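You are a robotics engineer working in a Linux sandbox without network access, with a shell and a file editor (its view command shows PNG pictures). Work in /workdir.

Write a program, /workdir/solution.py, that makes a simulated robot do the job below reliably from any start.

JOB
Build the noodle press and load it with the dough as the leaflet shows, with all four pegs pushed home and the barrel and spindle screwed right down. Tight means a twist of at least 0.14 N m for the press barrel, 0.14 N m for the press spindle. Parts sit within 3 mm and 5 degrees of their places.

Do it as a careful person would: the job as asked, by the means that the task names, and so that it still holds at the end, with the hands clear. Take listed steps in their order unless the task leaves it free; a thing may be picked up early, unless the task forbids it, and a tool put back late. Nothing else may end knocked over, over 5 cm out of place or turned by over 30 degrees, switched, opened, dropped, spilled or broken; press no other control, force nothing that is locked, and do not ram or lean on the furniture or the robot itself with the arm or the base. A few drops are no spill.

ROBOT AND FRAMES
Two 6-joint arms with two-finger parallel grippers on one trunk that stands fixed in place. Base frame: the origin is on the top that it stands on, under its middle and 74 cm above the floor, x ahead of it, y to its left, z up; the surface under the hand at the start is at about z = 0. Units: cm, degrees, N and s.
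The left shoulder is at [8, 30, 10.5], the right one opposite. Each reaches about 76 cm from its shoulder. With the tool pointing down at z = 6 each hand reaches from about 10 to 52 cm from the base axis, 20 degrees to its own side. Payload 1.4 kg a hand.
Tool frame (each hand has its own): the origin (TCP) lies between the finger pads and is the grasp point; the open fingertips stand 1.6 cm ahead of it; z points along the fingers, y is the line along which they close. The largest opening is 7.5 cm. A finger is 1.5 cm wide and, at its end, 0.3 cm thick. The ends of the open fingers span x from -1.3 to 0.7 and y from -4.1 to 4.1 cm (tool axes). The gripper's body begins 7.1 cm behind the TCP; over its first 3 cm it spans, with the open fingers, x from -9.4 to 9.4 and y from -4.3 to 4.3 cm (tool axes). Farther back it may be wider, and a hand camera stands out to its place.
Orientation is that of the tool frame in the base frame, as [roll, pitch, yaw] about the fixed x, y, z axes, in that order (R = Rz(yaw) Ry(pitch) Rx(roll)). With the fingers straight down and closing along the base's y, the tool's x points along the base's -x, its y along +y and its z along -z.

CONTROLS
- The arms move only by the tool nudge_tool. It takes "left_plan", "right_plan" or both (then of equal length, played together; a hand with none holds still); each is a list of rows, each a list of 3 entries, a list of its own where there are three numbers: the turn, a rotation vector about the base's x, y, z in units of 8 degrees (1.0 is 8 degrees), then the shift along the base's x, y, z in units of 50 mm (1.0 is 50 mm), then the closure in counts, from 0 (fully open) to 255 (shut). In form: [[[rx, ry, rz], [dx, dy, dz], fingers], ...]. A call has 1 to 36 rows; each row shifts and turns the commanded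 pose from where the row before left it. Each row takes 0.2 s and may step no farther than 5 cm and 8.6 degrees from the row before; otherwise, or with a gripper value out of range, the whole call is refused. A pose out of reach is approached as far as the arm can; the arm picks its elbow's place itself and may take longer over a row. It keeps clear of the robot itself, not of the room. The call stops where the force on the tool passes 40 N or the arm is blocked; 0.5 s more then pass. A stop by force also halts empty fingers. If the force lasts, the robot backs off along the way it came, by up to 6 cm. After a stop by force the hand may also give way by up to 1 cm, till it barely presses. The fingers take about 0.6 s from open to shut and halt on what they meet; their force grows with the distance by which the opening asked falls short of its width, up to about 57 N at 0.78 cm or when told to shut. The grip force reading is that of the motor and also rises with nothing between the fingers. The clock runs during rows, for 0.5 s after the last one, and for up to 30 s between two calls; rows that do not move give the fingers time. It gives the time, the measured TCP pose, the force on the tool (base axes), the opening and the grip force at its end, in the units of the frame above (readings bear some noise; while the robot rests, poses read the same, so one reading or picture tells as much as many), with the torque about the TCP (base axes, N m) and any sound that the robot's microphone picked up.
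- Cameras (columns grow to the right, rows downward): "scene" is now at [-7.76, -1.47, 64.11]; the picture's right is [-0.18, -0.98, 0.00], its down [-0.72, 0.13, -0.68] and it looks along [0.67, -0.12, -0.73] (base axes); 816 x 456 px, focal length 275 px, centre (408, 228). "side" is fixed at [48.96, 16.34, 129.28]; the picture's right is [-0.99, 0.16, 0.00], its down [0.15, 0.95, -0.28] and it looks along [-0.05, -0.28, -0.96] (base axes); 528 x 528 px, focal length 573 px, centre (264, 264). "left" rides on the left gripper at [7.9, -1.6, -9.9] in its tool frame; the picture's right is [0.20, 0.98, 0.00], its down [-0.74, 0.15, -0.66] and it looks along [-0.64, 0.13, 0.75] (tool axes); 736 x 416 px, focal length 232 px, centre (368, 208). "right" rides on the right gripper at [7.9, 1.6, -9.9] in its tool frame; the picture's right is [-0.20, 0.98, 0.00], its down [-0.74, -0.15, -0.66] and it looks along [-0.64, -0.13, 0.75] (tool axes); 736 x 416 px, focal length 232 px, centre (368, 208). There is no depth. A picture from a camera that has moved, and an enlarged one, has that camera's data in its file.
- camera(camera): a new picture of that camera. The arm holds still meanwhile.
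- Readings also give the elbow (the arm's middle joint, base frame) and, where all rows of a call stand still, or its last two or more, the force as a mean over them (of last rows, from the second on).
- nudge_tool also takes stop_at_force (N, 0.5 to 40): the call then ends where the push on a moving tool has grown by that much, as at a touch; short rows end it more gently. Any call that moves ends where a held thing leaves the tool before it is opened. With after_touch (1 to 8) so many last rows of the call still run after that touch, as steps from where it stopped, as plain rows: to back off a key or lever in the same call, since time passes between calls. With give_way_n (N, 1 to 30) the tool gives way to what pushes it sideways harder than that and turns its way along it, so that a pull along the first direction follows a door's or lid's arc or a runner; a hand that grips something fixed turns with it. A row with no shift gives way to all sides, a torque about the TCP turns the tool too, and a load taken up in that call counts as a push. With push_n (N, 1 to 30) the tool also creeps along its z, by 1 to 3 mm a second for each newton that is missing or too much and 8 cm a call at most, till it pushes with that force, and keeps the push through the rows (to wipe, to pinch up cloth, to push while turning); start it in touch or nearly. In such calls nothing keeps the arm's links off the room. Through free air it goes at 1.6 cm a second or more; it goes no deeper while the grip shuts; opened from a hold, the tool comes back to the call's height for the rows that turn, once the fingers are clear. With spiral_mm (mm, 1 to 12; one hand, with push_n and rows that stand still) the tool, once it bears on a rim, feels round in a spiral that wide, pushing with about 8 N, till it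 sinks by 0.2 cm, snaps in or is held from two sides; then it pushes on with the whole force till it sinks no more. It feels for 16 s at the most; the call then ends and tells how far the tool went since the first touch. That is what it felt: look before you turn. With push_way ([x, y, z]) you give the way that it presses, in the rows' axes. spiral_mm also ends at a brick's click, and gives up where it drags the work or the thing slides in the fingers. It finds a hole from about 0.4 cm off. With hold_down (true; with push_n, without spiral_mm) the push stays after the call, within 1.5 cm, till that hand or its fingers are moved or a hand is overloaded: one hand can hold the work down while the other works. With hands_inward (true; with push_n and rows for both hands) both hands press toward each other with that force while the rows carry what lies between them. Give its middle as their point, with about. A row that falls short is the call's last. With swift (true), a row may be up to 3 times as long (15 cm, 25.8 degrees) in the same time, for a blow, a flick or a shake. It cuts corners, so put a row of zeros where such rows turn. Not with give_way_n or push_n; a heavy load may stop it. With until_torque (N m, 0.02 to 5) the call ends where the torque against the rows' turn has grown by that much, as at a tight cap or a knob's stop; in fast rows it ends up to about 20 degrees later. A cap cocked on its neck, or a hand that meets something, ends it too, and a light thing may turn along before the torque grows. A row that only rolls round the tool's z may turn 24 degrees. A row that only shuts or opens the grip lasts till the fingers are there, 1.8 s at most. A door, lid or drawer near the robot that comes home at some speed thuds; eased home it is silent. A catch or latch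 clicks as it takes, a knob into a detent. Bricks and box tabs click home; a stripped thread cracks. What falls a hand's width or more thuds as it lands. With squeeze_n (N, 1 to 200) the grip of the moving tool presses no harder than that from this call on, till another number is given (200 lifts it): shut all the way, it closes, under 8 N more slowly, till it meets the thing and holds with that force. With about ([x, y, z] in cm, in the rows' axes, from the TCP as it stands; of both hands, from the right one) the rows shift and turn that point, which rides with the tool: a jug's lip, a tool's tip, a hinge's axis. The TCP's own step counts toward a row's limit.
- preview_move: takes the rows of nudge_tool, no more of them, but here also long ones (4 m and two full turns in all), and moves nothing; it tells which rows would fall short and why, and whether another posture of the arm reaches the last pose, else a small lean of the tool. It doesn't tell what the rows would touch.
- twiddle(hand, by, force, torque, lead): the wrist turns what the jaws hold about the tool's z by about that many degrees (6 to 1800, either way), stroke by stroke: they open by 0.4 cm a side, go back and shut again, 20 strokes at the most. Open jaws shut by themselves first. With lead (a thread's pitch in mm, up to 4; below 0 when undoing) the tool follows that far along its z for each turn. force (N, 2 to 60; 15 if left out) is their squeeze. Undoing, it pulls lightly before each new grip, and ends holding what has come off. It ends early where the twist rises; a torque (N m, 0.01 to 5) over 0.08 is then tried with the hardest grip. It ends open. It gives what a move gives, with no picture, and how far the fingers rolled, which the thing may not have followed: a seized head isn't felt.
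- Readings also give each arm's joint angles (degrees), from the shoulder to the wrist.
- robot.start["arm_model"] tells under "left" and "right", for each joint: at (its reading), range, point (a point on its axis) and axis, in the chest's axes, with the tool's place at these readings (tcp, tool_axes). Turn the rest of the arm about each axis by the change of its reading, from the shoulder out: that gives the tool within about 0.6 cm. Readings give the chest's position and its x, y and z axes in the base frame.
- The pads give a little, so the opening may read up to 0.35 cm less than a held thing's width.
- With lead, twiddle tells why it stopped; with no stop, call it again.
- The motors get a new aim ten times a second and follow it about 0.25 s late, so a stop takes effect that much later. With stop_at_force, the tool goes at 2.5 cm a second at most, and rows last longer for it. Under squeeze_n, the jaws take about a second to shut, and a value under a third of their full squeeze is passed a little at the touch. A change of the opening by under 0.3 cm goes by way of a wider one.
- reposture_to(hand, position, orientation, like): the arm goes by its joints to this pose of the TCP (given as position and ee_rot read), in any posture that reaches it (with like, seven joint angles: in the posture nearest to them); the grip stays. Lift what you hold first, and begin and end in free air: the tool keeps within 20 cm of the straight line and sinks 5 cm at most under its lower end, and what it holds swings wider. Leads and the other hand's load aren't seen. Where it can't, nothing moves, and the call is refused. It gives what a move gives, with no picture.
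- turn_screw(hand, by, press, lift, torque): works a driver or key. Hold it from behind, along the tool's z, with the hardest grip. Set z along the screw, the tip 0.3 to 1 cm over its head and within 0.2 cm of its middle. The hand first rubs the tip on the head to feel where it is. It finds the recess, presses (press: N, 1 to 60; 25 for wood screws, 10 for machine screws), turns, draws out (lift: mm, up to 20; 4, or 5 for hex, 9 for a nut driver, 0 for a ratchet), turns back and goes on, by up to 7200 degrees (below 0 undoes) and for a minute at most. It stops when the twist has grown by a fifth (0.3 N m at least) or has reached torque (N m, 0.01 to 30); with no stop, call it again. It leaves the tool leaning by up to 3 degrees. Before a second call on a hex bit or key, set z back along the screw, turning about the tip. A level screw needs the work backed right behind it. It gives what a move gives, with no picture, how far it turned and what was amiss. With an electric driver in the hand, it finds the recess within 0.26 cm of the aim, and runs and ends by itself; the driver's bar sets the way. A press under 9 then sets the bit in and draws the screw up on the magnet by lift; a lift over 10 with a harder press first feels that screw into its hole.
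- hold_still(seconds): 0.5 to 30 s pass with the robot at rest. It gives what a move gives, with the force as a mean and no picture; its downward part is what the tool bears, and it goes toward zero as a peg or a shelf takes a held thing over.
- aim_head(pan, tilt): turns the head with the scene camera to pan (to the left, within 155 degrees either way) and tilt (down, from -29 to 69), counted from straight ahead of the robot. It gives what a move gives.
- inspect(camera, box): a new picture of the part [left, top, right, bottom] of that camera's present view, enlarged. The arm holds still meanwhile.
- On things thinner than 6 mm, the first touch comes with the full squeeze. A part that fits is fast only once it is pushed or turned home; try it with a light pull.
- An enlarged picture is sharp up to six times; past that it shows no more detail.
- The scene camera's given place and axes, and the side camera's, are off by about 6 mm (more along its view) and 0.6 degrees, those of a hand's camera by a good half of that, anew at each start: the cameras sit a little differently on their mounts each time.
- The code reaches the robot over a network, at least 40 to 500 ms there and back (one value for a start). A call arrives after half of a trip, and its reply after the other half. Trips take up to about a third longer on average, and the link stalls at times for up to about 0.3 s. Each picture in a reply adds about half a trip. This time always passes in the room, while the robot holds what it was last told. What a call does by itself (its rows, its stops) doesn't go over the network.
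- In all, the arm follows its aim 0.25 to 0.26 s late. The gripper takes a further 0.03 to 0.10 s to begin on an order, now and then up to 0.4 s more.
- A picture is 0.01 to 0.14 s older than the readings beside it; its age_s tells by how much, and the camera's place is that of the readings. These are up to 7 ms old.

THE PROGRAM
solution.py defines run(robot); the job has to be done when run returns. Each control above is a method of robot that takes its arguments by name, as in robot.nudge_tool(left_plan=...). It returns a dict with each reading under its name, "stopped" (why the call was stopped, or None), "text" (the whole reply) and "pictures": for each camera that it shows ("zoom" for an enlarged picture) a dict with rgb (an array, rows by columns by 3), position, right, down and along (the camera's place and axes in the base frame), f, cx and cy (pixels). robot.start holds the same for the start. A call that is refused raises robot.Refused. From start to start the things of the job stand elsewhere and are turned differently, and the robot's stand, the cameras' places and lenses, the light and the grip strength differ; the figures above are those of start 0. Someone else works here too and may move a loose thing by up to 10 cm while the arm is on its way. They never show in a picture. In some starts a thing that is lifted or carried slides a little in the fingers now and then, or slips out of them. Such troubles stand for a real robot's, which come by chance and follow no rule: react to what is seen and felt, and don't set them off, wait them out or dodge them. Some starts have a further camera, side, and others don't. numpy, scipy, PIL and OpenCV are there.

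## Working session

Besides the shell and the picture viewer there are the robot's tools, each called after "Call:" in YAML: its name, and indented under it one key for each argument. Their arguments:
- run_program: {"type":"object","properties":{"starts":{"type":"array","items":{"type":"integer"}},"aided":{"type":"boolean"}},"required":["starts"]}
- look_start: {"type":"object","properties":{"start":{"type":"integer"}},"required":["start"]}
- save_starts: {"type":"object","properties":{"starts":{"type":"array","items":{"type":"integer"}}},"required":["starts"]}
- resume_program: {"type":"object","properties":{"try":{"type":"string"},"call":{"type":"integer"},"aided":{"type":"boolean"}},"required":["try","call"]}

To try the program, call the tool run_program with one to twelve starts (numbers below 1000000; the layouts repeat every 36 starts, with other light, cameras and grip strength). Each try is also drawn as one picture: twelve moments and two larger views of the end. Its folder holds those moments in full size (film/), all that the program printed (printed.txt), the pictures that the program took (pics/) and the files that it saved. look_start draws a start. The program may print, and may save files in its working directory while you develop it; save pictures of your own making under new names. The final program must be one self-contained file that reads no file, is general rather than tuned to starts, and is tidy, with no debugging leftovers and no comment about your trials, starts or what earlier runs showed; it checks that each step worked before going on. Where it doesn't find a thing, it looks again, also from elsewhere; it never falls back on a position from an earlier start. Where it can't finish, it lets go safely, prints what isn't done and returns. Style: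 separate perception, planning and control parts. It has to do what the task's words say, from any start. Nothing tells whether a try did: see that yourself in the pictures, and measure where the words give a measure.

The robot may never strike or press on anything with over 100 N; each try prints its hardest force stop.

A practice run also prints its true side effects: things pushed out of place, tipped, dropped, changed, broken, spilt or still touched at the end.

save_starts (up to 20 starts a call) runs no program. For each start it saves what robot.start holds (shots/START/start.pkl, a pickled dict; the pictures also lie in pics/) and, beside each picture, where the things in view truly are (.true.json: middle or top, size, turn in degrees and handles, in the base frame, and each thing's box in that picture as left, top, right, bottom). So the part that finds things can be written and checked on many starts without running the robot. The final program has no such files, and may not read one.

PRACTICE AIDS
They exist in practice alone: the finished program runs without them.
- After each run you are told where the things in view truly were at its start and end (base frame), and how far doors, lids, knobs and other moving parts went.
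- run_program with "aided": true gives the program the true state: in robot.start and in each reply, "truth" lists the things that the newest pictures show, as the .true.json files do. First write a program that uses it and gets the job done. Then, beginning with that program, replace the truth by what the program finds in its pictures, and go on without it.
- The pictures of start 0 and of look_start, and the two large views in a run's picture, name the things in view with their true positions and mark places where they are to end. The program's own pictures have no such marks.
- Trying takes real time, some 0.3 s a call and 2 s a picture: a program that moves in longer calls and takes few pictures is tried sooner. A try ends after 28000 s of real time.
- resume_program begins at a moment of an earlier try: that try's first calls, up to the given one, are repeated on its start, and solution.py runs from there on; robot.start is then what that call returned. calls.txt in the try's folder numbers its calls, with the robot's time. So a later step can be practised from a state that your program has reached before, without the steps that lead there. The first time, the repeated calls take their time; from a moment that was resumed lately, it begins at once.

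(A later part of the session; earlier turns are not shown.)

View /workdir/pics/a.jpg

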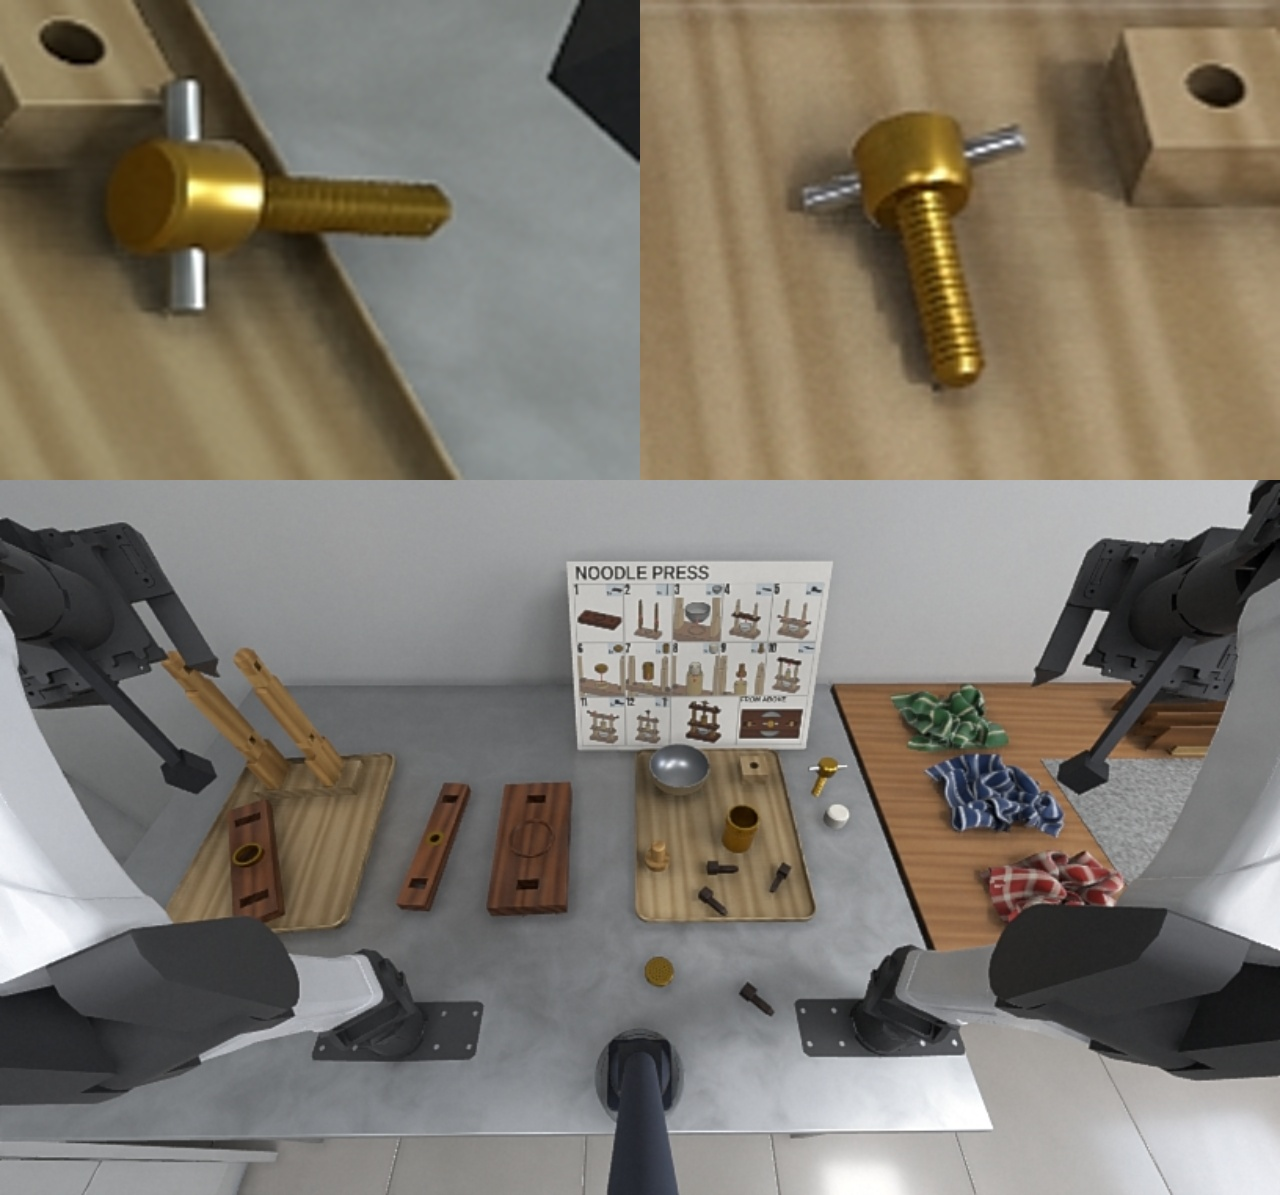

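```bash
cd /workdir; wc -l src/*.py; cat src/10_geometry.py src/20_shapes.py src/22_hand.py
```

```text
   155 src/10_geometry.py
   205 src/20_shapes.py
   132 src/22_hand.py
   281 src/25_parts.py
   119 src/28_world.py
   281 src/30_fit.py
   193 src/32_finder.py
    74 src/35_calibration.py
   281 src/40_eyes.py
   212 src/50_room.py
    92 src/52_holds.py
   336 src/54_planner.py
   187 src/60_arm.py
   173 src/70_skills.py
   409 src/80_job.py
    11 src/90_run.py
  3141 total
"""Builds the noodle press of the leaflet and loads it with the dough.

The file has these parts: geometry, models, perception, planning, control, and the job.
Units are cm, degrees and N; a pose is a 4 x 4 matrix in the robot's base frame.
"""
import copy
import itertools
import re
from collections import namedtuple

import cv2
import numpy as np
from scipy.spatial import ConvexHull
from scipy.spatial.transform import Rotation

# ======================================================================
# Geometry
# ======================================================================

RAD = np.pi / 180
UP = np.array([0.0, 0.0, 1.0])
ORIGIN = np.eye(4)


def _turn_about(axis, degrees):
    i, j = (axis + 1) % 3, (axis + 2) % 3
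    angle = np.asarray(degrees, float) * RAD
    T = np.zeros(angle.shape + (4, 4))
    T[..., axis, axis] = T[..., 3, 3] = 1
    T[..., i, i] = T[..., j, j] = np.cos(angle)
    T[..., j, i] = np.sin(angle)
    T[..., i, j] = -T[..., j, i]
    return T


def rot_x(degrees):
    return _turn_about(0, degrees)


def rot_y(degrees):
    return _turn_about(1, degrees)


def rot_z(degrees):
    return _turn_about(2, degrees)


def shift(x, y=None, z=None):
    """The pose that only shifts: by three numbers, a vector, or an array of vectors."""
    vector = np.asarray(x if y is None else (x, y, z), float)
    T = np.tile(ORIGIN, vector.shape[:-1] + (1, 1))
    T[..., :3, 3] = vector
    return T


def inverse(T):
    out = np.zeros_like(T)
    out[..., :3, :3] = T[..., :3, :3].swapaxes(-1, -2)
    out[..., :3, 3:] = -out[..., :3, :3] @ T[..., :3, 3:]
    out[..., 3, 3] = 1
    return out


def apply(T, points):
    """Points carried by a pose, or by each of many poses."""
    turned = np.asarray(points, float) @ T[..., :3, :3].swapaxes(-1, -2)
    return turned + (T[:3, 3] if T.ndim == 2 else T[..., None, :3, 3])


def unit(v):
    v = np.asarray(v, float)
    return v / np.maximum(np.linalg.norm(v, axis=-1, keepdims=True), 1e-9)


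def length(v):
    return float(np.linalg.norm(v))


def wrap(degrees, period=360.0):
    return (degrees + period / 2) % period - period / 2


def azimuth(v):
    return float(np.arctan2(v[1], v[0]) / RAD)


def yaw_of(T):
    return azimuth(T[:3, 0])


def angle_between(a, b):
    return float(np.arccos(np.clip(unit(a) @ unit(b), -1, 1)) / RAD)


def tilt_of(T):
    return angle_between(T[:3, 2], UP)


def level(T):
    """The pose with the same origin and heading, standing upright."""
    return shift(T[:3, 3]) @ rot_z(yaw_of(T))


def moved(T, step):
    """T turned about its origin by step[:3] (radians) and shifted by step[3:]; either may be many."""
    step = np.asarray(step, float)
    turn = Rotation.from_rotvec(step[..., :3].copy()).as_matrix() @ T[..., :3, :3]
    out = shift(T[..., :3, 3] + step[..., 3:])
    out[..., :3, :3] = turn
    return out


def step_between(A, B):
    """The step that moves pose A to pose B."""
    turn = Rotation.from_matrix(B[..., :3, :3] @ A[..., :3, :3].swapaxes(-1, -2)).as_rotvec()
    return np.concatenate([turn, B[..., :3, 3] - A[..., :3, 3]], -1)


def distance_between(A, B):
    """How far two poses lie apart: cm and degrees."""
    step = step_between(A, B)
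    return length(step[3:]), length(step[:3]) / RAD


def straight(A, B, spacing=1.0):
    """Poses on the straight way from A to B, without A; three degrees count as one cm."""
    move, turn = distance_between(A, B)
    count = int(max(move, turn / 3) / spacing) + 1
    return moved(A, np.outer(np.arange(1, count + 1) / count, step_between(A, B)))


def turned_about(point, axis, degrees):
    """The motion, or motions, that turn the world about an axis through a point."""
    turn = np.multiply.outer(np.asarray(degrees, float) * RAD, np.r_[unit(axis), 0, 0, 0])
    return moved(shift(point), turn) @ shift(-np.asarray(point, float))


def spread(turn, move):
    """Covariance of a step from standard deviations in degrees and cm."""
    return np.diag(np.r_[np.broadcast_to(turn, 3) * RAD, np.broadcast_to(move, 3)] ** 2)


def carried_over(cov, offset):
    """The covariance of a step for a point that lies at an offset from the one that it is given for."""
    lever = np.eye(6)
    lever[3:, :3] = np.cross(np.eye(3), offset).T
    return lever @ cov @ lever.T


def along(corners, spacing):
    """Points on a chain of straight lines, no farther apart than spacing."""
    corners = np.asarray(corners, float)
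    pieces = [np.linspace(a, b, int(length((b - a)[:3]) / spacing) + 1, endpoint=False)
              for a, b in zip(corners, corners[1:])]
    return np.concatenate(pieces + [corners[-1:]])


# ======================================================================
# Models: shapes
# ======================================================================

def rectangle(hx, hy, z, x=0.0, y=0.0):
    return np.array([[x - hx, y - hy, z], [x + hx, y - hy, z], [x + hx, y + hy, z], [x - hx, y + hy, z]])


class Shape:
    """A rigid thing: convex solids, and the edges that a camera sees on it."""

    def __init__(self, spacing=0.3):
        self.spacing = spacing
        self.corners = []          # vertices of each convex solid
        self.planes = []           # its faces as rows (normal, offset)
        self.points = np.zeros((0, 3))
        self.tangents = np.zeros((0, 3))
        self.weights = np.zeros(0)
        self.cones = []            # (frame, r0, z0, r1, z1, spacing): their outlines depend on the view
        self._bounds = []

    def solid(self, corners):
        corners = np.asarray(corners, float)
        self.corners.append(corners)
        self.planes.append(np.unique(np.round(ConvexHull(corners).equations, 5), axis=0))
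        return self

    def block(self, low, high):
        return self.solid(list(itertools.product(*zip(low, high))))

    def _stack(self, rims, heights):
        """One solid for each run of rims between two steps."""
        cuts = [0] + [k + 1 for k in range(len(rims) - 1) if heights[k + 1] == heights[k]] + [len(rims)]
        for a, b in zip(cuts, cuts[1:]):
            self.solid(np.concatenate(rims[a:b]))

    def mark(self, points, tangents, weight):
        points = np.asarray(points, float)
        self.points = np.r_[self.points, points]
        self.tangents = np.r_[self.tangents, np.broadcast_to(tangents, points.shape)]
        self.weights = np.r_[self.weights, np.full(len(points), weight)]

    def line(self, a, b, weight=1.0):
        a, b = np.asarray(a, float), np.asarray(b, float)
        if length(b - a) > 0.2:
            count = int(np.ceil(np.clip(length(b - a) / self.spacing, 1, 30)))
            self.mark(a + np.outer((np.arange(count) + 0.5) / count, b - a), unit(b - a), weight)

    def loop(self, corners, weight=1.0):
        for a, b in zip(corners, np.roll(corners, -1, axis=0)):
            self.line(a, b, weight)

    def ring(self, radius, z, weight=1.0, frame=ORIGIN):
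        count = int(np.clip(2 * np.pi * radius / self.spacing, 16, 80))
        angle = np.arange(count) * 2 * np.pi / count
        c, s = np.cos(angle), np.sin(angle)
        self.mark(apply(frame, np.c_[radius * c, radius * s, np.full(count, z)]),
                  np.c_[-s, c, 0 * c] @ frame[:3, :3].T, weight)

    def loft(self, sections, frame=ORIGIN, weight=1.0):
        """A square bar from sections (z, half width along x, half width along y)."""
        rims = [apply(frame, rectangle(hx, hy, z)) for z, hx, hy in sections]
        for k, rim in enumerate(rims):
            near = [sections[n] for n in (k - 1, k + 1) if 0 <= n < len(sections)]
            for side in range(4):
                across = 2 if side % 2 == 0 else 1
                flush = len(near) == 2 and all(n[across] == sections[k][across] for n in near)
                if not flush:
                    self.line(rim[side], rim[(side + 1) % 4], weight * (1.0 if len(near) == 1 else 0.4))
        for lower, upper in zip(rims, rims[1:]):
            for a, b in zip(lower, upper):
                self.line(a, b, weight)
        self._stack(rims, [section[0] for section in sections])
        return self

    def lathe(self, profile, frame=ORIGIN):
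        """A turned body from profile points (radius, z, weight of the ring there)."""
        circle = rot_z(np.arange(16) * 22.5)[:, :3, 0]
        for radius, z, weight in profile:
            if weight:
                self.ring(radius, z, weight, frame)
        for (r0, z0, _), (r1, z1, _) in zip(profile, profile[1:]):
            if z1 - z0 > 0.35:
                self.cones.append((frame, r0, z0, r1, z1, self.spacing))
        self._stack([apply(frame, circle * r + UP * z) for r, z, _ in profile], [p[1] for p in profile])
        return self

    def joined(self, other, T):
        """A new shape of this one and another that stands in it at T."""
        both, back = Shape(), inverse(T)
        both.corners = self.corners + [apply(T, corners) for corners in other.corners]
        both.planes = self.planes + [planes @ back for planes in other.planes]
        both.points = np.r_[self.points, apply(T, other.points)]
        both.tangents = np.r_[self.tangents, other.tangents @ T[:3, :3].T]
        both.weights = np.r_[self.weights, other.weights]
        both.cones = self.cones + [(T @ cone[0],) + cone[1:] for cone in other.cones]
        return both

    def edges(self, eye):
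        """Points, tangents and weights of the edges and outlines for an eye in the shape's frame."""
        points, tangents, weights = [self.points], [self.tangents], [self.weights]
        for frame, r0, z0, r1, z1, spacing in self.cones:
            e = apply(inverse(frame), eye)
            cosine = (r0 + (r1 - r0) / (z1 - z0) * (e[2] - z0)) / max(length(e[:2]), 1e-6)
            if abs(cosine) < 0.98:
                count = int(np.ceil(np.hypot(z1 - z0, r1 - r0) / spacing))
                for side in (-1, 1):
                    angle = np.arctan2(e[1], e[0]) + side * np.arccos(cosine)
                    out = np.array([np.cos(angle), np.sin(angle), 0])
                    a, b = apply(frame, [out * r0 + UP * z0, out * r1 + UP * z1])
                    points.append(a + np.outer((np.arange(count) + 0.5) / count, b - a))
                    tangents.append(np.tile(unit(b - a), (count, 1)))
                    weights.append(np.ones(count))
        return np.concatenate(points), np.concatenate(tangents), np.concatenate(weights)

    def on_outline(self, eye, points, tangents):
        side = 0.06 * unit(np.cross(tangents, points - eye))
        left, right = (self.hides(eye, eye + 3 * (points + s * side - eye), 0.0) for s in (1, -1))
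        return left != right

    def visible_edges(self, eye, count):
        """About count edge points that the eye sees; those of the outline weigh most."""
        points, tangents, weights = self.edges(eye)
        seen = np.flatnonzero(~self.hides(eye, points))
        seen = seen[::len(seen) // count + 1]
        points, tangents = points[seen], tangents[seen]
        return points, tangents, np.where(self.on_outline(eye, points, tangents), 1.0, 0.6 * weights[seen])

    def hides(self, eye, points, grow=-0.02):
        """Which points lie behind the shape for this eye; all in the shape's frame."""
        hidden = np.zeros(len(points), bool)
        rays = points - eye
        heading = unit(rays)
        for planes, (centre, radius) in zip(self.planes, self.bounds()):
            aside = (centre - eye) @ (centre - eye) - (heading @ (centre - eye)) ** 2
            near = np.flatnonzero(aside < (radius + 2 * abs(grow)) ** 2)
            if len(near):
                start = planes[:, :3] @ eye + planes[:, 3] - grow
                rate = rays[near] @ planes[:, :3].T
                with np.errstate(divide='ignore', invalid='ignore'):
                    cross = -start / rate
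                enter = np.where(rate < 0, cross, 0).max(1)
                leave = np.where(rate >= 0, cross, 1).min(1)
                hidden[near] |= np.maximum(enter, 0) < np.minimum(leave, 1)
        return hidden

    def bounds(self):
        """A ball round each solid."""
        for corners in self.corners[len(self._bounds):]:
            centre = (corners.min(0) + corners.max(0)) / 2
            self._bounds.append((centre, np.linalg.norm(corners - centre, axis=1).max()))
        return self._bounds

    def vertices(self):
        return np.concatenate(self.corners)

    def middle(self):
        vertices = self.vertices()
        return (vertices.min(0) + vertices.max(0)) / 2

    def skin(self, spacing):
        """Evenly spread points on the edges and faces, to test the shape against others."""
        pool = [self.vertices(), self.points, self.core(400, 1.0)]
        kept = []
        for point in np.concatenate(pool):
            if not kept or np.linalg.norm(np.array(kept) - point, axis=1).min() > spacing:
                kept.append(point)
        return np.array(kept)

    def core(self, count, size=0.75):
        """Points inside the solids, each shrunk to this size."""
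        random = np.random.default_rng(0)
        areas = np.array([ConvexHull(corners).area for corners in self.corners])
        points = []
        for corners, share in zip(self.corners, areas / areas.sum()):
            a, b = corners[random.integers(len(corners), size=(2, int(count * share) + 1))]
            mixed = a + (b - a) * random.random((len(a), 1))
            points.append(corners.mean(0) + size * (mixed - corners.mean(0)))
        return np.concatenate(points)


class Obstacles:
    """Convex solids in the base frame."""
    FAR = 3.0

    def __init__(self, bodies):
        corners = [apply(T, points) for shape, T in bodies for points in shape.corners]
        self.planes = [planes @ inverse(T) for shape, T in bodies for planes in shape.planes]
        self.low = np.array([points.min(0) for points in corners]).reshape(-1, 3)
        self.high = np.array([points.max(0) for points in corners]).reshape(-1, 3)

    def gap(self, centres, radii=0.0):
        """For each row of balls, the least gap to the solids, up to FAR."""
        gaps = np.full(len(centres), self.FAR)
        reach = self.FAR + np.max(radii)
        low, high = centres.min(1) - reach, centres.max(1) + reach
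        near = np.all((low[:, None] < self.high) & (high[:, None] > self.low), -1)
        for k in np.flatnonzero(near.any(0)):
            rows, planes = near[:, k], self.planes[k].astype(np.float32)
            points = centres[rows].astype(np.float32)
            outside = (planes[:, :3] @ points.reshape(-1, 3).T + planes[:, 3:]).max(0).reshape(len(points), -1)
            gaps[rows] = np.minimum(gaps[rows], (outside - radii).min(1))
        return gaps


# ======================================================================
# Models: the hand and the arm
# ======================================================================

OPEN = 7.5
FINGER_FRONT = [(0.65, 1.55, 0.3), (0.6, -1.2, 0.8), (0.6, -5.2, 2.45), (0.6, -6.2, 2.5)]    # x, z, thickness
FINGER_BACK = [(-0.45, 1.55, 0.3), (-1.4, 0.5, 0.4), (-3.0, -1.25, 0.7), (-6.0, -3.6, 1.6), (-9.4, -4.8, 2.4)]


def finger_outline():
    """The edges of the open fingers that their own camera sees against the background."""
    shape = Shape(0.17)
    for side in (-1, 1):
        for chain in ([(0.594, 0.405, 1.0), (0.623, 0.785, -1.216), (0.597, 2.461, -5.2)],
                      [(-1.4, 0.009, 0.515), (-3.0, 0.106, -1.253), (-5.0, 0.252, -3.5)]):
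            points = (np.array(chain) + [0, OPEN / 2, 0]) * [1, side, 1]
                shape.line(a, b)
        shape.mark([[0.703, side * (OPEN / 2 + 0.214), 1.39]], [0, 1, 0], 4.0)
    shape.corners.append(shape.points)
    return shape


def hand_shape(opening):
    """The hand's bulk, as far as it hides things from cameras."""
    shape = Shape().block((-9.5, -4.4, -8.2), (0.8, 4.4, -6.2)).block((-7.6, -3.2, -20), (-1.2, 3.2, -8.2))
    for side in (-1, 1):
        for outline in (FINGER_FRONT[:2] + FINGER_BACK[:3], FINGER_FRONT[1:] + FINGER_BACK[2:]):
            shape.solid([(x, side * (opening / 2 + t * k), z) for x, z, t in outline for k in (0, 1)])
    return shape


def _finger_points():
    """Points on the edges of the finger on the side of +y, with the hand shut."""
    chains = [along([(x, k * t, z) for x, z, t in edge], spacing)
              for edge, spacing in ((FINGER_FRONT, 1.0), (FINGER_BACK, 1.1)) for k in (0, 1)]
    chains.append(along([(0.6, 2.5, -6), (-9.4, 2.5, -6)], 1.5))
    chains.append(along([(-1.0, 0.75, -1.0), (-3.0, 1.7, -3.6), (-5.0, 2.3, -5.0)], 1.3))
    return np.concatenate(chains)


FINGER_POINTS = _finger_points()
PALM_BALLS = np.concatenate([      # x, y, z, radius
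    along([(0, -3.6, -7.2, 1), (0, 3.6, -7.2, 1), (-8.7, 3.6, -7.2, 1), (-8.7, -3.6, -7.2, 1),
           (-1.5, -3.6, -7.2, 1)], 2),
    along([(-4.4, 0, -10, 3.3), (-4.4, 0, -17, 3.3)], 2.5), [(-8, 0, -9.2, 2)]])
LINK_BALLS = {      # by the joint that carries them
    1: along([(0, 0, 13, 4.3), (-1, 0, 26.4, 5.2)], 5),
    2: along([(-5, 0, 1, 4.8), (-6, 0, 12, 3.9), (-6, 0, 24.5, 3.9)], 4),
    3: np.array([(0, 0, 3.5, 4.0), (0, 0, 7.4, 3.8), (-4.5, 0, 7.4, 3.9), (-7.5, 0, 7.4, 3.9)])}


def camera_balls(place):
    """Balls round a hand camera at this place in the tool frame, and round its stalk."""
    centre = np.asarray(place) + [0.7, 0, -0.8]
    return np.r_[along([(0, 0, -11.8, 0.9), np.r_[centre + [-1.5, 0, -0.3], 0.9]], 2), [np.r_[centre, 1.7]]]


class Linkage:
    """One arm's six joints, as its motors read them."""
    LOW = np.array([-148.0, -88, 2, -88, 2, -118])
    HIGH = np.array([173.0, 118, 175, 88, 178, 118])
    UPPER_ARM, FOREARM, WRIST = 26.4, np.array([-6, 0, 24.5]), 7.4
    TOOL = np.array([4.4, 0, 16.62])
    CROOK = np.arctan2(6, 24.5) / RAD

    def __init__(self, side):
        self.sign = 1 if side == 'left' else -1
        self.foot = np.array([6, 30 * self.sign, 10.5])

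    def frames(self, q):
        """The frame behind each joint, and the tool's, for one posture or many."""
        q, s = np.asarray(q, float), self.sign
        frames = [shift(self.foot) @ rot_z(-s * q[..., 0])]
        for link in (shift(2, 0, 0) @ rot_y(q[..., 1]), shift(0, 0, self.UPPER_ARM) @ rot_y(q[..., 2]),
                     shift(self.FOREARM) @ rot_y(q[..., 3]), shift(0, 0, self.WRIST) @ rot_x(s * (90 - q[..., 4])),
                     rot_z(-s * q[..., 5]), shift(self.TOOL)):
            frames.append(frames[-1] @ link)
        return frames

    def tool(self, q):
        return self.frames(q)[-1]

    def axes(self, q):
        """Direction and a point of each joint's axis, and the tool's pose."""
        frames = self.frames(q)
        picks = zip(frames, (2, 1, 1, 1, 0, 2), (-self.sign, 1, 1, 1, -self.sign, -self.sign))
        directions = np.stack([sign * frame[..., :3, column] for frame, column, sign in picks], -2)
        return directions, np.stack([frame[..., :3, 3] for frame in frames[:6]], -2), frames[6]

    def solve(self, T):
        """Joint angles for tool poses; not numbers where the arm is too short."""
        wrist = T[..., :3, 3] - T[..., :3, :3] @ self.TOOL - self.foot
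        heading = np.arctan2(wrist[..., 1], wrist[..., 0]) / RAD
        M = rot_z(-heading) @ T
        swing = np.arcsin(np.clip(-M[..., 1, 2], -1, 1)) / RAD
        pitch = (np.arctan2(M[..., 0, 2], M[..., 2, 2]) / RAD + 60) % 360 - 60
        N = rot_x(-swing) @ rot_y(-pitch) @ M
        roll = np.arctan2(N[..., 1, 0], N[..., 0, 0]) / RAD
        out = np.hypot(wrist[..., 0], wrist[..., 1]) - 2 - self.WRIST * np.sin(pitch * RAD)
        up = wrist[..., 2] - self.WRIST * np.cos(pitch * RAD)
        a, b = self.UPPER_ARM, length(self.FOREARM)
        with np.errstate(invalid='ignore'):
            bend = np.arccos((out ** 2 + up ** 2 - a * a - b * b) / (2 * a * b))
        shoulder = (np.arctan2(out, up) - np.arctan2(b * np.sin(bend), a + b * np.cos(bend))) / RAD
        elbow = bend / RAD + self.CROOK
        return np.stack([-self.sign * heading, shoulder, elbow, pitch - shoulder - elbow,
                         90 - self.sign * swing, -self.sign * roll], -1)

    def margin(self, q):
        """Degrees left to the nearest limit or singular posture."""
        lean = np.cumsum(q[..., 1:4], -1) * RAD
        out = (2 + self.UPPER_ARM * np.sin(lean[..., 0]) + self.WRIST * np.sin(lean[..., 2])
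               + length(self.FOREARM) * np.sin(lean[..., 1] - self.CROOK * RAD))
        free = np.minimum(q - self.LOW, self.HIGH - q).min(-1)
        free = np.min([free, q[..., 2] - self.CROOK - 10, 2 * (out - 9), 84 - abs(q[..., 4] - 90)], 0)
        return np.nan_to_num(free, nan=-99.0)

    def gravity(self, q, load):
        """About the torque (N m) of the arm's weight and of a load (N) at each joint."""
        directions, points, tool = self.axes(q)
        tip = tool[..., :3, 3]
        weights = [(1, points[..., 1:3, :].mean(-2), 12.8), (2, points[..., 2:4, :].mean(-2), 9.8),
                   (3, points[..., 3:5, :].mean(-2), 4.4), (4, points[..., 4, :], 3.9),
                   (5, tip - 9 * tool[..., :3, 2], 6.4), (5, tip, load)]
        torque = np.zeros(points.shape[:-1])
        for joint, centre, weight in weights:
            lever = np.cross(centre[..., None, :] - points, -UP * weight) / 100
            torque[..., :joint + 1] += np.sum(lever * directions, -1)[..., :joint + 1]
        return torque
```

```bash
cd /workdir; cat src/25_parts.py src/28_world.py
```

```text
# ======================================================================
# Models: the parts of the press, where they go, and what else is on the table
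# ======================================================================

# With a blind grip the hand camera can't see the part go into its seat.
Grip = namedtuple('Grip', 'pose width cost blind', defaults=[False])


def hand_at(point, heading, tilt, pad=(0.1, 0.9)):
    """The tool, leaning toward heading by tilt and closing level, with this spot (x, z) of its pads at point."""
    return shift(point) @ rot_z(heading) @ rot_y(180 - tilt) @ shift(-pad[0], 0, -pad[1])


def tips_at(x, floor, heading, tilt):
    """Like hand_at, above the point (x, 0), with the fingertips reaching down to floor."""
    T = hand_at((x, 0, 0), heading, tilt)
    lowest = apply(T, [(x, 0, z) for x, z, _ in (FINGER_FRONT[0], FINGER_BACK[0])])[:, 2].min()
    return shift(0, 0, floor - lowest) @ T


LEANS = (-28, -18, 0, 20, 36, 46)      # how far the tool can lean when its fingertips are at the table

# A way in which a part may lie after a fall: its turn, and the point and the axis on it where the fingers shut.
Fall = namedtuple('Fall', 'turn point axis width')


def grips_from_above(rest, fall):
    x, y, z = apply(rest, fall.point)
    heading = azimuth(rest[:3, :3] @ fall.axis) + 90
    return [Grip(inverse(rest) @ shift(x, y, 0) @ tips_at(0, max(z - 1.0, 0.25), heading + turn, lean), fall.width, 0.5)
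            for turn in (0, 180) for lean in LEANS]


class Kind:
    """A sort of thing. period is its symmetry about z in degrees, 0 if it is round.

    It is gripped with the force squeeze, under which a soft thing gets narrower by up to give.
    The spare grips only serve to move it from an awkward place, the rescue grips to stand it up."""

    def __init__(self, name, shape, colour, period, grips=(), spare=(), falls=(), weight=0.0, squeeze=200.0, give=0.0):
        self.name, self.shape, self.colour, self.period = name, shape, colour, period
        self.weight, self.squeeze, self.give = weight, squeeze, give
        self.grips, self.spare = list(grips), list(spare)
        self.turns = rot_z(np.arange(0, 360, period or 15))
        self.rests = [ORIGIN] + [self.laid(fall.turn) for fall in falls]
        self.rescue = [grip for rest, fall in zip(self.rests[1:], falls) for grip in grips_from_above(rest, fall)]
        self.skin = shape.skin(max(0.9, np.ptp(shape.vertices(), axis=0).max() / 14))
        self.core = shape.core(30)
        self.bulk = length(np.ptp(shape.vertices(), axis=0))

    def laid(self, turn):
        """The thing turned so, with its lowest point on a surface and its middle over the origin."""
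        middle = apply(turn, self.shape.middle())
        return shift(-middle[0], -middle[1], -apply(turn, self.shape.vertices())[:, 2].min()) @ turn

    def hanging(self, grip):
        """The poses in which the thing comes down to a surface in a grip, the most upright first."""
        poses = [tips_at(0, 0.3, 0, lean) @ inverse(grip.pose) for lean in LEANS]
        lows = [apply(T, self.shape.vertices())[:, 2].min() for T in poses]
        poses = [shift(0, 0, max(-low, 0)) @ T for T, low in zip(poses, lows)]
        return [ORIGIN] * any(tilt_of(T) < 15 for T in poses) + sorted(poses, key=tilt_of)


X, Y, Z = np.eye(3)
POST_X = 8.0
BASE_TOP, TENON = 2.7, 2.0
BED_Z, BEAM_Z, POST_TOP = 8.8, 21.4, 26.0
BED_TOP, BEAM_TOP = BED_Z + 1.7, BEAM_Z + 2.0
COLLAR_TOP = BED_Z + 2.57
DIE_Z = COLLAR_TOP - 0.54
DOUGH_Z = DIE_Z + 1.5
PLUNGER_Z = DOUGH_Z + 2.8
BARREL_TOP = BED_TOP + 6.2


def board(half_width, height, slot):
    shape = Shape(0.5).loft([(0, 11.5, half_width), (height, 11.5, half_width)])
    for side in (-1, 1):
        shape.loop(rectangle(0.86, slot, height, side * POST_X), 1.6)
    shape.spacing = 0.3
    return shape


def make_base():
    shape = board(5.5, BASE_TOP, 1.56).lathe([(3.5, BASE_TOP, 0.2), (3.5, 3.2, 0.25)])
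    grips = [Grip(tips_at(0, BASE_TOP + 0.05, heading, tilt), 7.0, (tilt / 25) ** 2)
             for heading in range(0, 360, 15) for tilt in (0, 10, 20, 30, 40)]
    return Kind('base', shape, 'red wood', 180, grips, weight=6.7)


def make_post():
    shape = Shape(0.4).loft([(0, 0.5, 1.2), (0.4, 0.8, 1.5), (TENON, 0.8, 1.5), (TENON, 0.8, 2.79), (8.1, 0.8, 2.79),
                             (8.1, 0.8, 1.8), (20.2, 0.8, 1.8), (20.7, 0.8, 1.5), (20.7, 0.8, 1.2), (24.8, 0.8, 1.2),
                             (25.3, 0.5, 0.9)])
    for x, z in itertools.product((-0.8, 0.8), (9.86, 22.68)):
        shape.loop([(x, -0.54, z), (x, 0.54, z), (x, 0.54, z + 1.1), (x, -0.54, z + 1.1)], 1.6)
    grips = [Grip(hand_at((0, y, z), 90, tilt, (0, 0.2)), 1.6, abs(tilt - 62) / 30)
             for y, z, tilt in ((-1.8, 7.0, 60), (-1.8, 6.3, 60), (-1.7, 6.8, 65), (-1.5, 6.6, 70))]
    spare = [Grip(hand_at((0, 0, z), 90, tilt, (0, -0.3)), 1.6, 1.0)
             for z, tilt in ((16, 50), (12.5, 62), (12.5, 75), (12.5, 90), (16, 90))]
    spare += [Grip(hand_at((0, 0, 12.5), 0, tilt, (0.2, 1.1)), 3.6, 1.5 + abs(tilt - 75) / 60)
              for tilt in (55, 70, 90, 110)]
    return Kind('post', shape, 'pale wood', 180, grips, spare, [Fall(rot_y(90), (0, 0, 11), Y, 3.6)], weight=1.0)


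def make_bowl():
    shape = Shape(0.35).lathe([(2.95, 0, 1), (4.73, 2.24, 0.15), (5.0, 4.4, 1.6)])
    wall = shift(4.8, 0, 3.6) @ rot_y(7) @ shift(0, 0, -3.6)
    grips = [Grip(wall @ tips_at(0, 2.8, heading, tilt), 0.3, abs(tilt) / 40)
             for heading in (-90, 90) for tilt in (0, 15, 30, 42)]
    return Kind('bowl', shape, 'steel', 0, grips, weight=0.8, squeeze=30)


def make_bed():
    shape = board(2.8, 1.7, 1.88).lathe([(1.95, 1.7, 0.8), (1.95, 2.57, 1.5)])
    shape.ring(1.6, 2.57, 1.5)
    grips = [Grip(tips_at(0, 1.78, heading, tilt), 3.9, abs(heading - 90) / 90)
             for heading in range(0, 180, 15) for tilt in (0, 20, 35, 41, 47)]
    return Kind('bed', shape, 'red wood', 180, grips, weight=2.2)


def make_beam():
    shape = board(2.1, 2.0, 1.27)
    shape.ring(1.4, 2.0, 1.5)
    shape.ring(0.75, 2.0, 1.5)
    grips = [Grip(tips_at(x, 0.35, 0, tilt), 4.2, abs(x) / 3, True)
             for x in (0, -2.5) for tilt in (-15, 0, 20, 35, 41, 46)]
    grips += [Grip(tips_at(0, 0.7, 0, 50), 4.2, 0.5, True)]
    return Kind('beam', shape, 'red wood', 180, grips, [], [Fall(rot_x(90), (0, 1, 1), Z, 2.0)], weight=1.9)


def make_peg():
    shape = Shape(0.2).loft([(0.03, 0.77, 0.77), (1.77, 0.77, 0.77)], shift(-1.6, 0, 0), 0.25)
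    shape.loft([(-0.83, 0.46, 0.47), (1.7, 0.46, 0.47), (2.4, 0.26, 0.26)], shift(0, 0, 0.46) @ rot_y(90), 0.25)
    grips = [Grip(tips_at(-1.7, 0.3, 0, tilt), 1.55, 0) for tilt in (-15, 0, 20, 35, 43, 47)]
    grips += [Grip(tips_at(-1.6, 0.3, 180, tilt), 1.55, 0.3) for tilt in (-15, 0, 20, 35)]
    grips += [Grip(tips_at(-1.6, 1.02, heading, tilt), 1.55, 0.6) for heading in (-90, 90) for tilt in (32, 40, 47)]
    spare = [Grip(tips_at(-1.6, 0.3, heading, -28), 1.55, 0.2) for heading in (0, 180)]
    spare += [Grip(tips_at(-1.6, 1.02, heading, tilt), 1.55, 0.6) for heading in (-90, 90) for tilt in (-20, 0, 16)]
    spare += [Grip(tips_at(x, 0.2, heading, tilt), 0.93, 0.7)
              for x in (0.4, 1.3) for heading in (0, 180) for tilt in (-20, 0, 20)]
    falls = [Fall(rot_y(nose) @ rot_x(roll), (0, 0, 0.55), X, 4.77) for roll, nose in ((90, 4), (-90, 4), (180, 0), (180, 18))]
    falls += [Fall(rot_y(-90), (0.6, 0, 0.46), Y, 0.93)]
    return Kind('peg', shape, 'dark wood', 360, grips, spare, falls, weight=0.1)


# The open hand round a peg's head and its post, above the shaft; the hand shuts to push the peg home.
PINCHES = [Grip(tips_at(-1.4, 1.25, heading, tilt), 5.7, abs(tilt - 75) / 40)
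           for heading in (-90, 90) for tilt in (45, 55, 65, 75, 86)]


def make_die():
    shape = Shape(0.2).lathe([(1.38, 0, 0.4), (1.57, 0.2, 0.4), (1.57, 0.54, 0), (1.95, 0.54, 1), (1.95, 1.35, 0.4),
                              (1.8, 1.5, 0.6)])
    grips = [Grip(tips_at(0, 0.65, 0, tilt), 3.9, abs(tilt - 15) / 40) for tilt in (0, 15, 30, 42)]
    return Kind('die', shape, 'brass', 0, grips, [], [Fall(rot_y(180), (0, 0, 0.9), Y, 3.9)], weight=1.0, squeeze=30)


def make_barrel():
    shape = Shape(0.25).lathe([(2.4, 0, 1), (2.4, 6.2, 1)])
    shape.ring(2.15, 6.2, 1.5)
    grips = [Grip(tips_at(0, 3.4, 0, tilt), 4.8, abs(tilt - 35) / 40) for tilt in (0, 20, 35, 45, 55)]
    return Kind('barrel', shape, 'brass', 0, grips, [], [Fall(rot_y(90), (0, 0, 3.6), Y, 4.8)], weight=2.4, squeeze=30)


def make_dough():
    shape = Shape(0.2).lathe([(1.49, 0, 0.3), (1.8, 0.3, 0.6), (1.8, 2.5, 0.6), (1.49, 2.8, 0.6)])
    grips = [Grip(tips_at(0, 1.3, 0, tilt), 3.6, abs(tilt - 25) / 40) for tilt in (0, 20, 32, 45)]
    return Kind('dough', shape, 'white', 0, grips, [], [Fall(rot_y(90), (0, 0, 1.4), Y, 3.6)], weight=0.3, squeeze=1, give=0.5)


def make_plunger():
    shape = Shape(0.2).lathe([(1.72, 0, 0.3), (1.9, 0.18, 0.6), (1.9, 1.4, 1), (1.0, 1.4, 0.4), (1.0, 4.6, 0.4),
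                              (0.8, 4.8, 0.4)])
    grips = [Grip(tips_at(0, 2.6, 0, tilt), 2.0, abs(tilt - 25) / 40) for tilt in (0, 20, 32, 45, 55)]
    return Kind('plunger', shape, 'pale wood', 0, grips, [], [Fall(rot_y(105), (0, 0, 2.8), Y, 2.0)], weight=0.2, squeeze=25)


SPINDLE_BAR = Shape(0.12).lathe([(0.4, 1.45, 0.4), (0.4, 3.0, 1)], shift(0, 0, 6.6) @ rot_y(90))
SPINDLE_BAR = SPINDLE_BAR.joined(SPINDLE_BAR, rot_z(180))


def make_spindle():
    shape = Shape(0.25).lathe([(0.65, 0, 1), (0.65, 5.5, 0), (1.5, 5.5, 1), (1.5, 7.5, 0.5), (1.3, 7.7, 0.6)])
    shape = shape.joined(SPINDLE_BAR, ORIGIN)
    grips = [Grip(tips_at(0, 5.6, heading, tilt), 3.0, abs(heading) / 40)
             for heading in (-20, 0, 20) for tilt in (0, 20, 38, 46, 54)]
    grips += [Grip(hand_at((0, 0, 6.6), 90, tilt, (-0.1, 0.6)), 6.0, 2) for tilt in (40, 48, 56, 64, 72)]
    falls = [Fall(rot_x(angle), (0, 0, 6.6), X, 6.0) for angle in (90, 81)]
    return Kind('spindle', shape, 'brass', 180, grips, [], falls, weight=2.0)


TRAY_FLOOR, TRAY_RIM = 0.5, 1.3
RACK = shift([(-4.5, 11, 0.6), (4.5, 11, 0.6)])      # where the posts stand in the frame tray's block


def make_tray(name):
    """A tray with its block; the leaflet stands behind the one for the fittings."""
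    shape = Shape(1.0)
    for side in (-1, 1):
        shape.block((12.3 * side, -16.7, 0), (12.72 * side, 16.7, TRAY_RIM - 0.1))
        shape.block((-12.7, 16.3 * side, 0), (12.7, 16.72 * side, TRAY_RIM - 0.1))
        for x, y, z in ((12.88, 16.87, TRAY_RIM), (12.75, 16.78, 0.05)):
            shape.line((x * side, -15, z), (x * side, 15, z), 1.5)
            shape.line((-11, y * side, z), (11, y * side, z), 1.5)
    shape.spacing = 0.6
    if name == 'frame tray':
        shape.loft([(TRAY_FLOOR, 8, 3), (2.6, 8, 3)], shift(0, 11, 0), 0.5)
    else:
        shape.loft([(TRAY_FLOOR, 2.2, 2.2), (3.1, 2.2, 2.2)], shift(7.5, 11, 0), 0.5)
    kind = Kind(name, shape, 'tray wood', 360)
    kind.core = np.array([(x, y, TRAY_FLOOR) for x in np.linspace(-11, 11, 6) for y in np.linspace(-15, 15, 7)])
    return kind


BASE, POST, BOWL, BED, BEAM, PEG = make_base(), make_post(), make_bowl(), make_bed(), make_beam(), make_peg()
DIE, BARREL, DOUGH, PLUNGER, SPINDLE = make_die(), make_barrel(), make_dough(), make_plunger(), make_spindle()
FRAME_TRAY, FITTINGS_TRAY = make_tray('frame tray'), make_tray('fittings tray')
KIT = {BASE: 1, BED: 1, BEAM: 1, POST: 2, BOWL: 1, BARREL: 1, DIE: 1, SPINDLE: 1, DOUGH: 1, PLUNGER: 1, PEG: 4}


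TURNING_GRIPS = {BARREL: [Grip(tips_at(0, 3.6, 0, tilt), 4.8, tilt / 100) for tilt in (10, 20, 30, 40, 50)],
                 SPINDLE: [Grip(hand_at((0, 0, 6.6), 0, tilt, (-0.35, 0.25)), 6.0, tilt / 100)
                           for tilt in (42, 48, 55, 62)]}
PITCH = 0.25


class Seat:
    """A part's place in the base's frame.

    The part comes from the direction entry, meets the press when it is travel cm away,
    and stays in the hand till it is drop cm away; it may stop short of that by slack."""

    def __init__(self, name, kind, pose, entry, travel, drop, slack=0.35):
        self.name, self.kind, self.pose = name, kind, pose
        self.entry, self.travel, self.drop, self.slack = entry, travel, drop, slack

    def offset(self, distance):
        """The shift from the seat of a part that is so far away; a peg comes down onto the board that it slides on."""
        rise = 0.05 + 0.55 * max(distance - self.travel - 0.3, 0) if self.kind is PEG else 0
        return distance * self.entry + rise * UP

    def distance(self, T):
        return (T[:3, 3] - self.pose[:3, 3]) @ self.entry

    def holds(self, T):
        """Whether a part at T sits as it should when it is let go."""
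        aside = length(T[:3, 3] - self.pose[:3, 3] - self.distance(T) * self.entry)
        if self.kind is PEG:
            return self.distance(T) < 2.6 and aside < 0.55 and distance_between(T, self.pose)[1] < 14
        if self.kind in TURNING_GRIPS:
            return self.distance(T) < self.drop + 0.4 and aside < 0.6 and tilt_of(T) < 6
        return self.distance(T) < 0.25 and aside < 0.45 and tilt_of(T) < 4.5


def seat_from_above(name, kind, x, z, meets, drop=0.0):
    return Seat(name, kind, shift(x, 0, z), UP, meets - z, drop)


def peg_seat(name, side, z):
    pose = shift(side * POST_X, 0, z) @ rot_z(90 + 90 * side)
    return Seat(name, PEG, pose, np.array([side, 0.0, 0.0]), 3.2, 1.8, 0.65)


LEAFLET_ORDER = [
    seat_from_above('first post', POST, -POST_X, BASE_TOP - TENON, BASE_TOP),
    seat_from_above('second post', POST, POST_X, BASE_TOP - TENON, BASE_TOP),
    seat_from_above('bowl', BOWL, 0, BASE_TOP, BASE_TOP + 0.5),
    seat_from_above('bed', BED, 0, BED_Z, POST_TOP),
    peg_seat('first lower peg', -1, BED_TOP),
    peg_seat('second lower peg', 1, BED_TOP),
    seat_from_above('die', DIE, 0, DIE_Z, COLLAR_TOP),
    seat_from_above('barrel', BARREL, 0, BED_TOP, DOUGH_Z, 0.55),
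    seat_from_above('dough', DOUGH, 0, DOUGH_Z, BARREL_TOP, BARREL_TOP - DOUGH_Z - 0.95),
    seat_from_above('plunger', PLUNGER, 0, PLUNGER_Z, BARREL_TOP),
    seat_from_above('beam', BEAM, 0, BEAM_Z, POST_TOP),
    peg_seat('first upper peg', -1, BEAM_TOP),
    peg_seat('second upper peg', 1, BEAM_TOP),
    seat_from_above('spindle', SPINDLE, 0, PLUNGER_Z + 5.2, BEAM_TOP, 0.9)]


class Estimate:
    """A pose with the covariance of its error; without one it counts as known."""

    def __init__(self, T, cov=None):
        self.T = T.copy()
        self.cov = cov


class Thing(Estimate):
    """A thing on the table. The base's shape grows as parts are added to it."""

    def __init__(self, kind, T):
        super().__init__(T)
        self.kind, self.shape = kind, kind.shape

    @property
    def centre(self):
        return apply(self.T, self.kind.shape.middle())

    def bottom(self):
        return apply(self.T, self.shape.vertices())[:, 2].min()

    def upright(self):
        return tilt_of(self.T) < 20


def make_feet():
    shape = Shape()
    for y in (-30, 30):
        shape.block((2.3, y - 10.1, 0), (9.7, y + 10.1, 0.3))
        shape.lathe([(3.9, 0, 0), (3.9, 5, 0), (5.2, 7, 0), (5.2, 14, 0)], shift(6, y, 0))
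    return shape


ARM_FEET = make_feet()
WALL = Shape().block((70, -150, -5), (90, 150, 100))
CAMERA_POLE = Shape().lathe([(6.2, 0, 0), (6.2, 10, 0), (4.0, 14, 0)])
CAMERA_POLE.lathe([(3.3, 0, 0), (3.3, 65, 0)], shift(0.5, 0, 10) @ rot_y(-11))
FIXTURES = ARM_FEET.joined(WALL, ORIGIN).joined(CAMERA_POLE, ORIGIN)
# The room that the leaning leaflet takes, in the frame of the fittings tray.
LEAFLET = Shape().solid([(x, y, z) for x in (-24, 24) for y, z in ((18.3, 0), (31, 30), (45, 0), (45, 30))])


def racked(post, tray):
    """A post's pose, set right into the tray's block if it stands there."""
    for place in (tray @ RACK[:, None] @ POST.turns).reshape(-1, 4, 4):
        if np.all(np.less(distance_between(post, place), (2, 20))):
            return place
    return post


class World:
    """What is known to be on the table; a part in a hand isn't among it."""

    def __init__(self):
        self.things = []
        self.seated = {}      # for each seat that is taken, its part's pose in the base's frame

    def all(self, *kinds):
        return [thing for thing in self.things if thing.kind in kinds]

    def one(self, kind):
        return next(iter(self.all(kind)), None)

    def is_press(self, thing):
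        return thing.kind is BASE and bool(self.seated)

    def set_seat(self, seat, T):
        """Makes a part one with the base, at this pose in its frame; None takes it off again."""
        self.seated[seat] = T
        self.seated = {seat: T for seat, T in self.seated.items() if T is not None}
        self.one(BASE).shape = self.press_shape()

    def press_shape(self, without=()):
        shape = BASE.shape
        for seat, T in self.seated.items():
            if seat not in without:
                shape = shape.joined(seat.kind.shape, T)
        return shape

    def new_thing(self, kind, T):
        thing = Thing(kind, T)
        if kind is BASE:
            thing.shape = self.press_shape()
        return thing

    def missing(self):
        """How many parts of each kind are neither on the table nor in the press."""
        known = [thing.kind for thing in self.things] + [seat.kind for seat in self.seated]
        return {kind: count - known.count(kind) for kind, count in KIT.items() if count > known.count(kind)}

    def trays(self):
        return self.all(FRAME_TRAY, FITTINGS_TRAY)

    def rack_posts(self):
        for tray, post in itertools.product(self.all(FRAME_TRAY), self.all(POST)):
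            post.T = racked(post.T, tray.T)

    def ledges(self):
        """The boards of the press that a part may fall on: the pose of each top face, and half its width."""
        boards = [(BASE_TOP, 5.5)] + [{BED: (BED_TOP, 2.8), BEAM: (BEAM_TOP, 2.1)}[seat.kind]
                                      for seat in self.seated if seat.kind in (BED, BEAM)]
        return [(base.T @ shift(0, 0, z), half) for base in filter(self.is_press, self.things) for z, half in boards]

    def floor_at(self, points):
        """The height of the surface under points."""
        floor = np.zeros(np.shape(points)[:-1])
        for tray in self.trays():
            local = np.abs(apply(inverse(tray.T), points))
            floor = np.where((local[..., 0] < 12.8) & (local[..., 1] < 16.8), TRAY_FLOOR, floor)
        return floor

    def bodies(self, without=()):
        """Shape and pose of all that stands in an arm's way, without some things or the parts in some seats."""
        bodies = [(self.press_shape(without) if thing.kind is BASE else thing.shape, thing.T)
                  for thing in self.things if thing not in without]
        return bodies + [(LEAFLET, tray.T) for tray in self.all(FITTINGS_TRAY)] + [(FIXTURES, ORIGIN)]
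```

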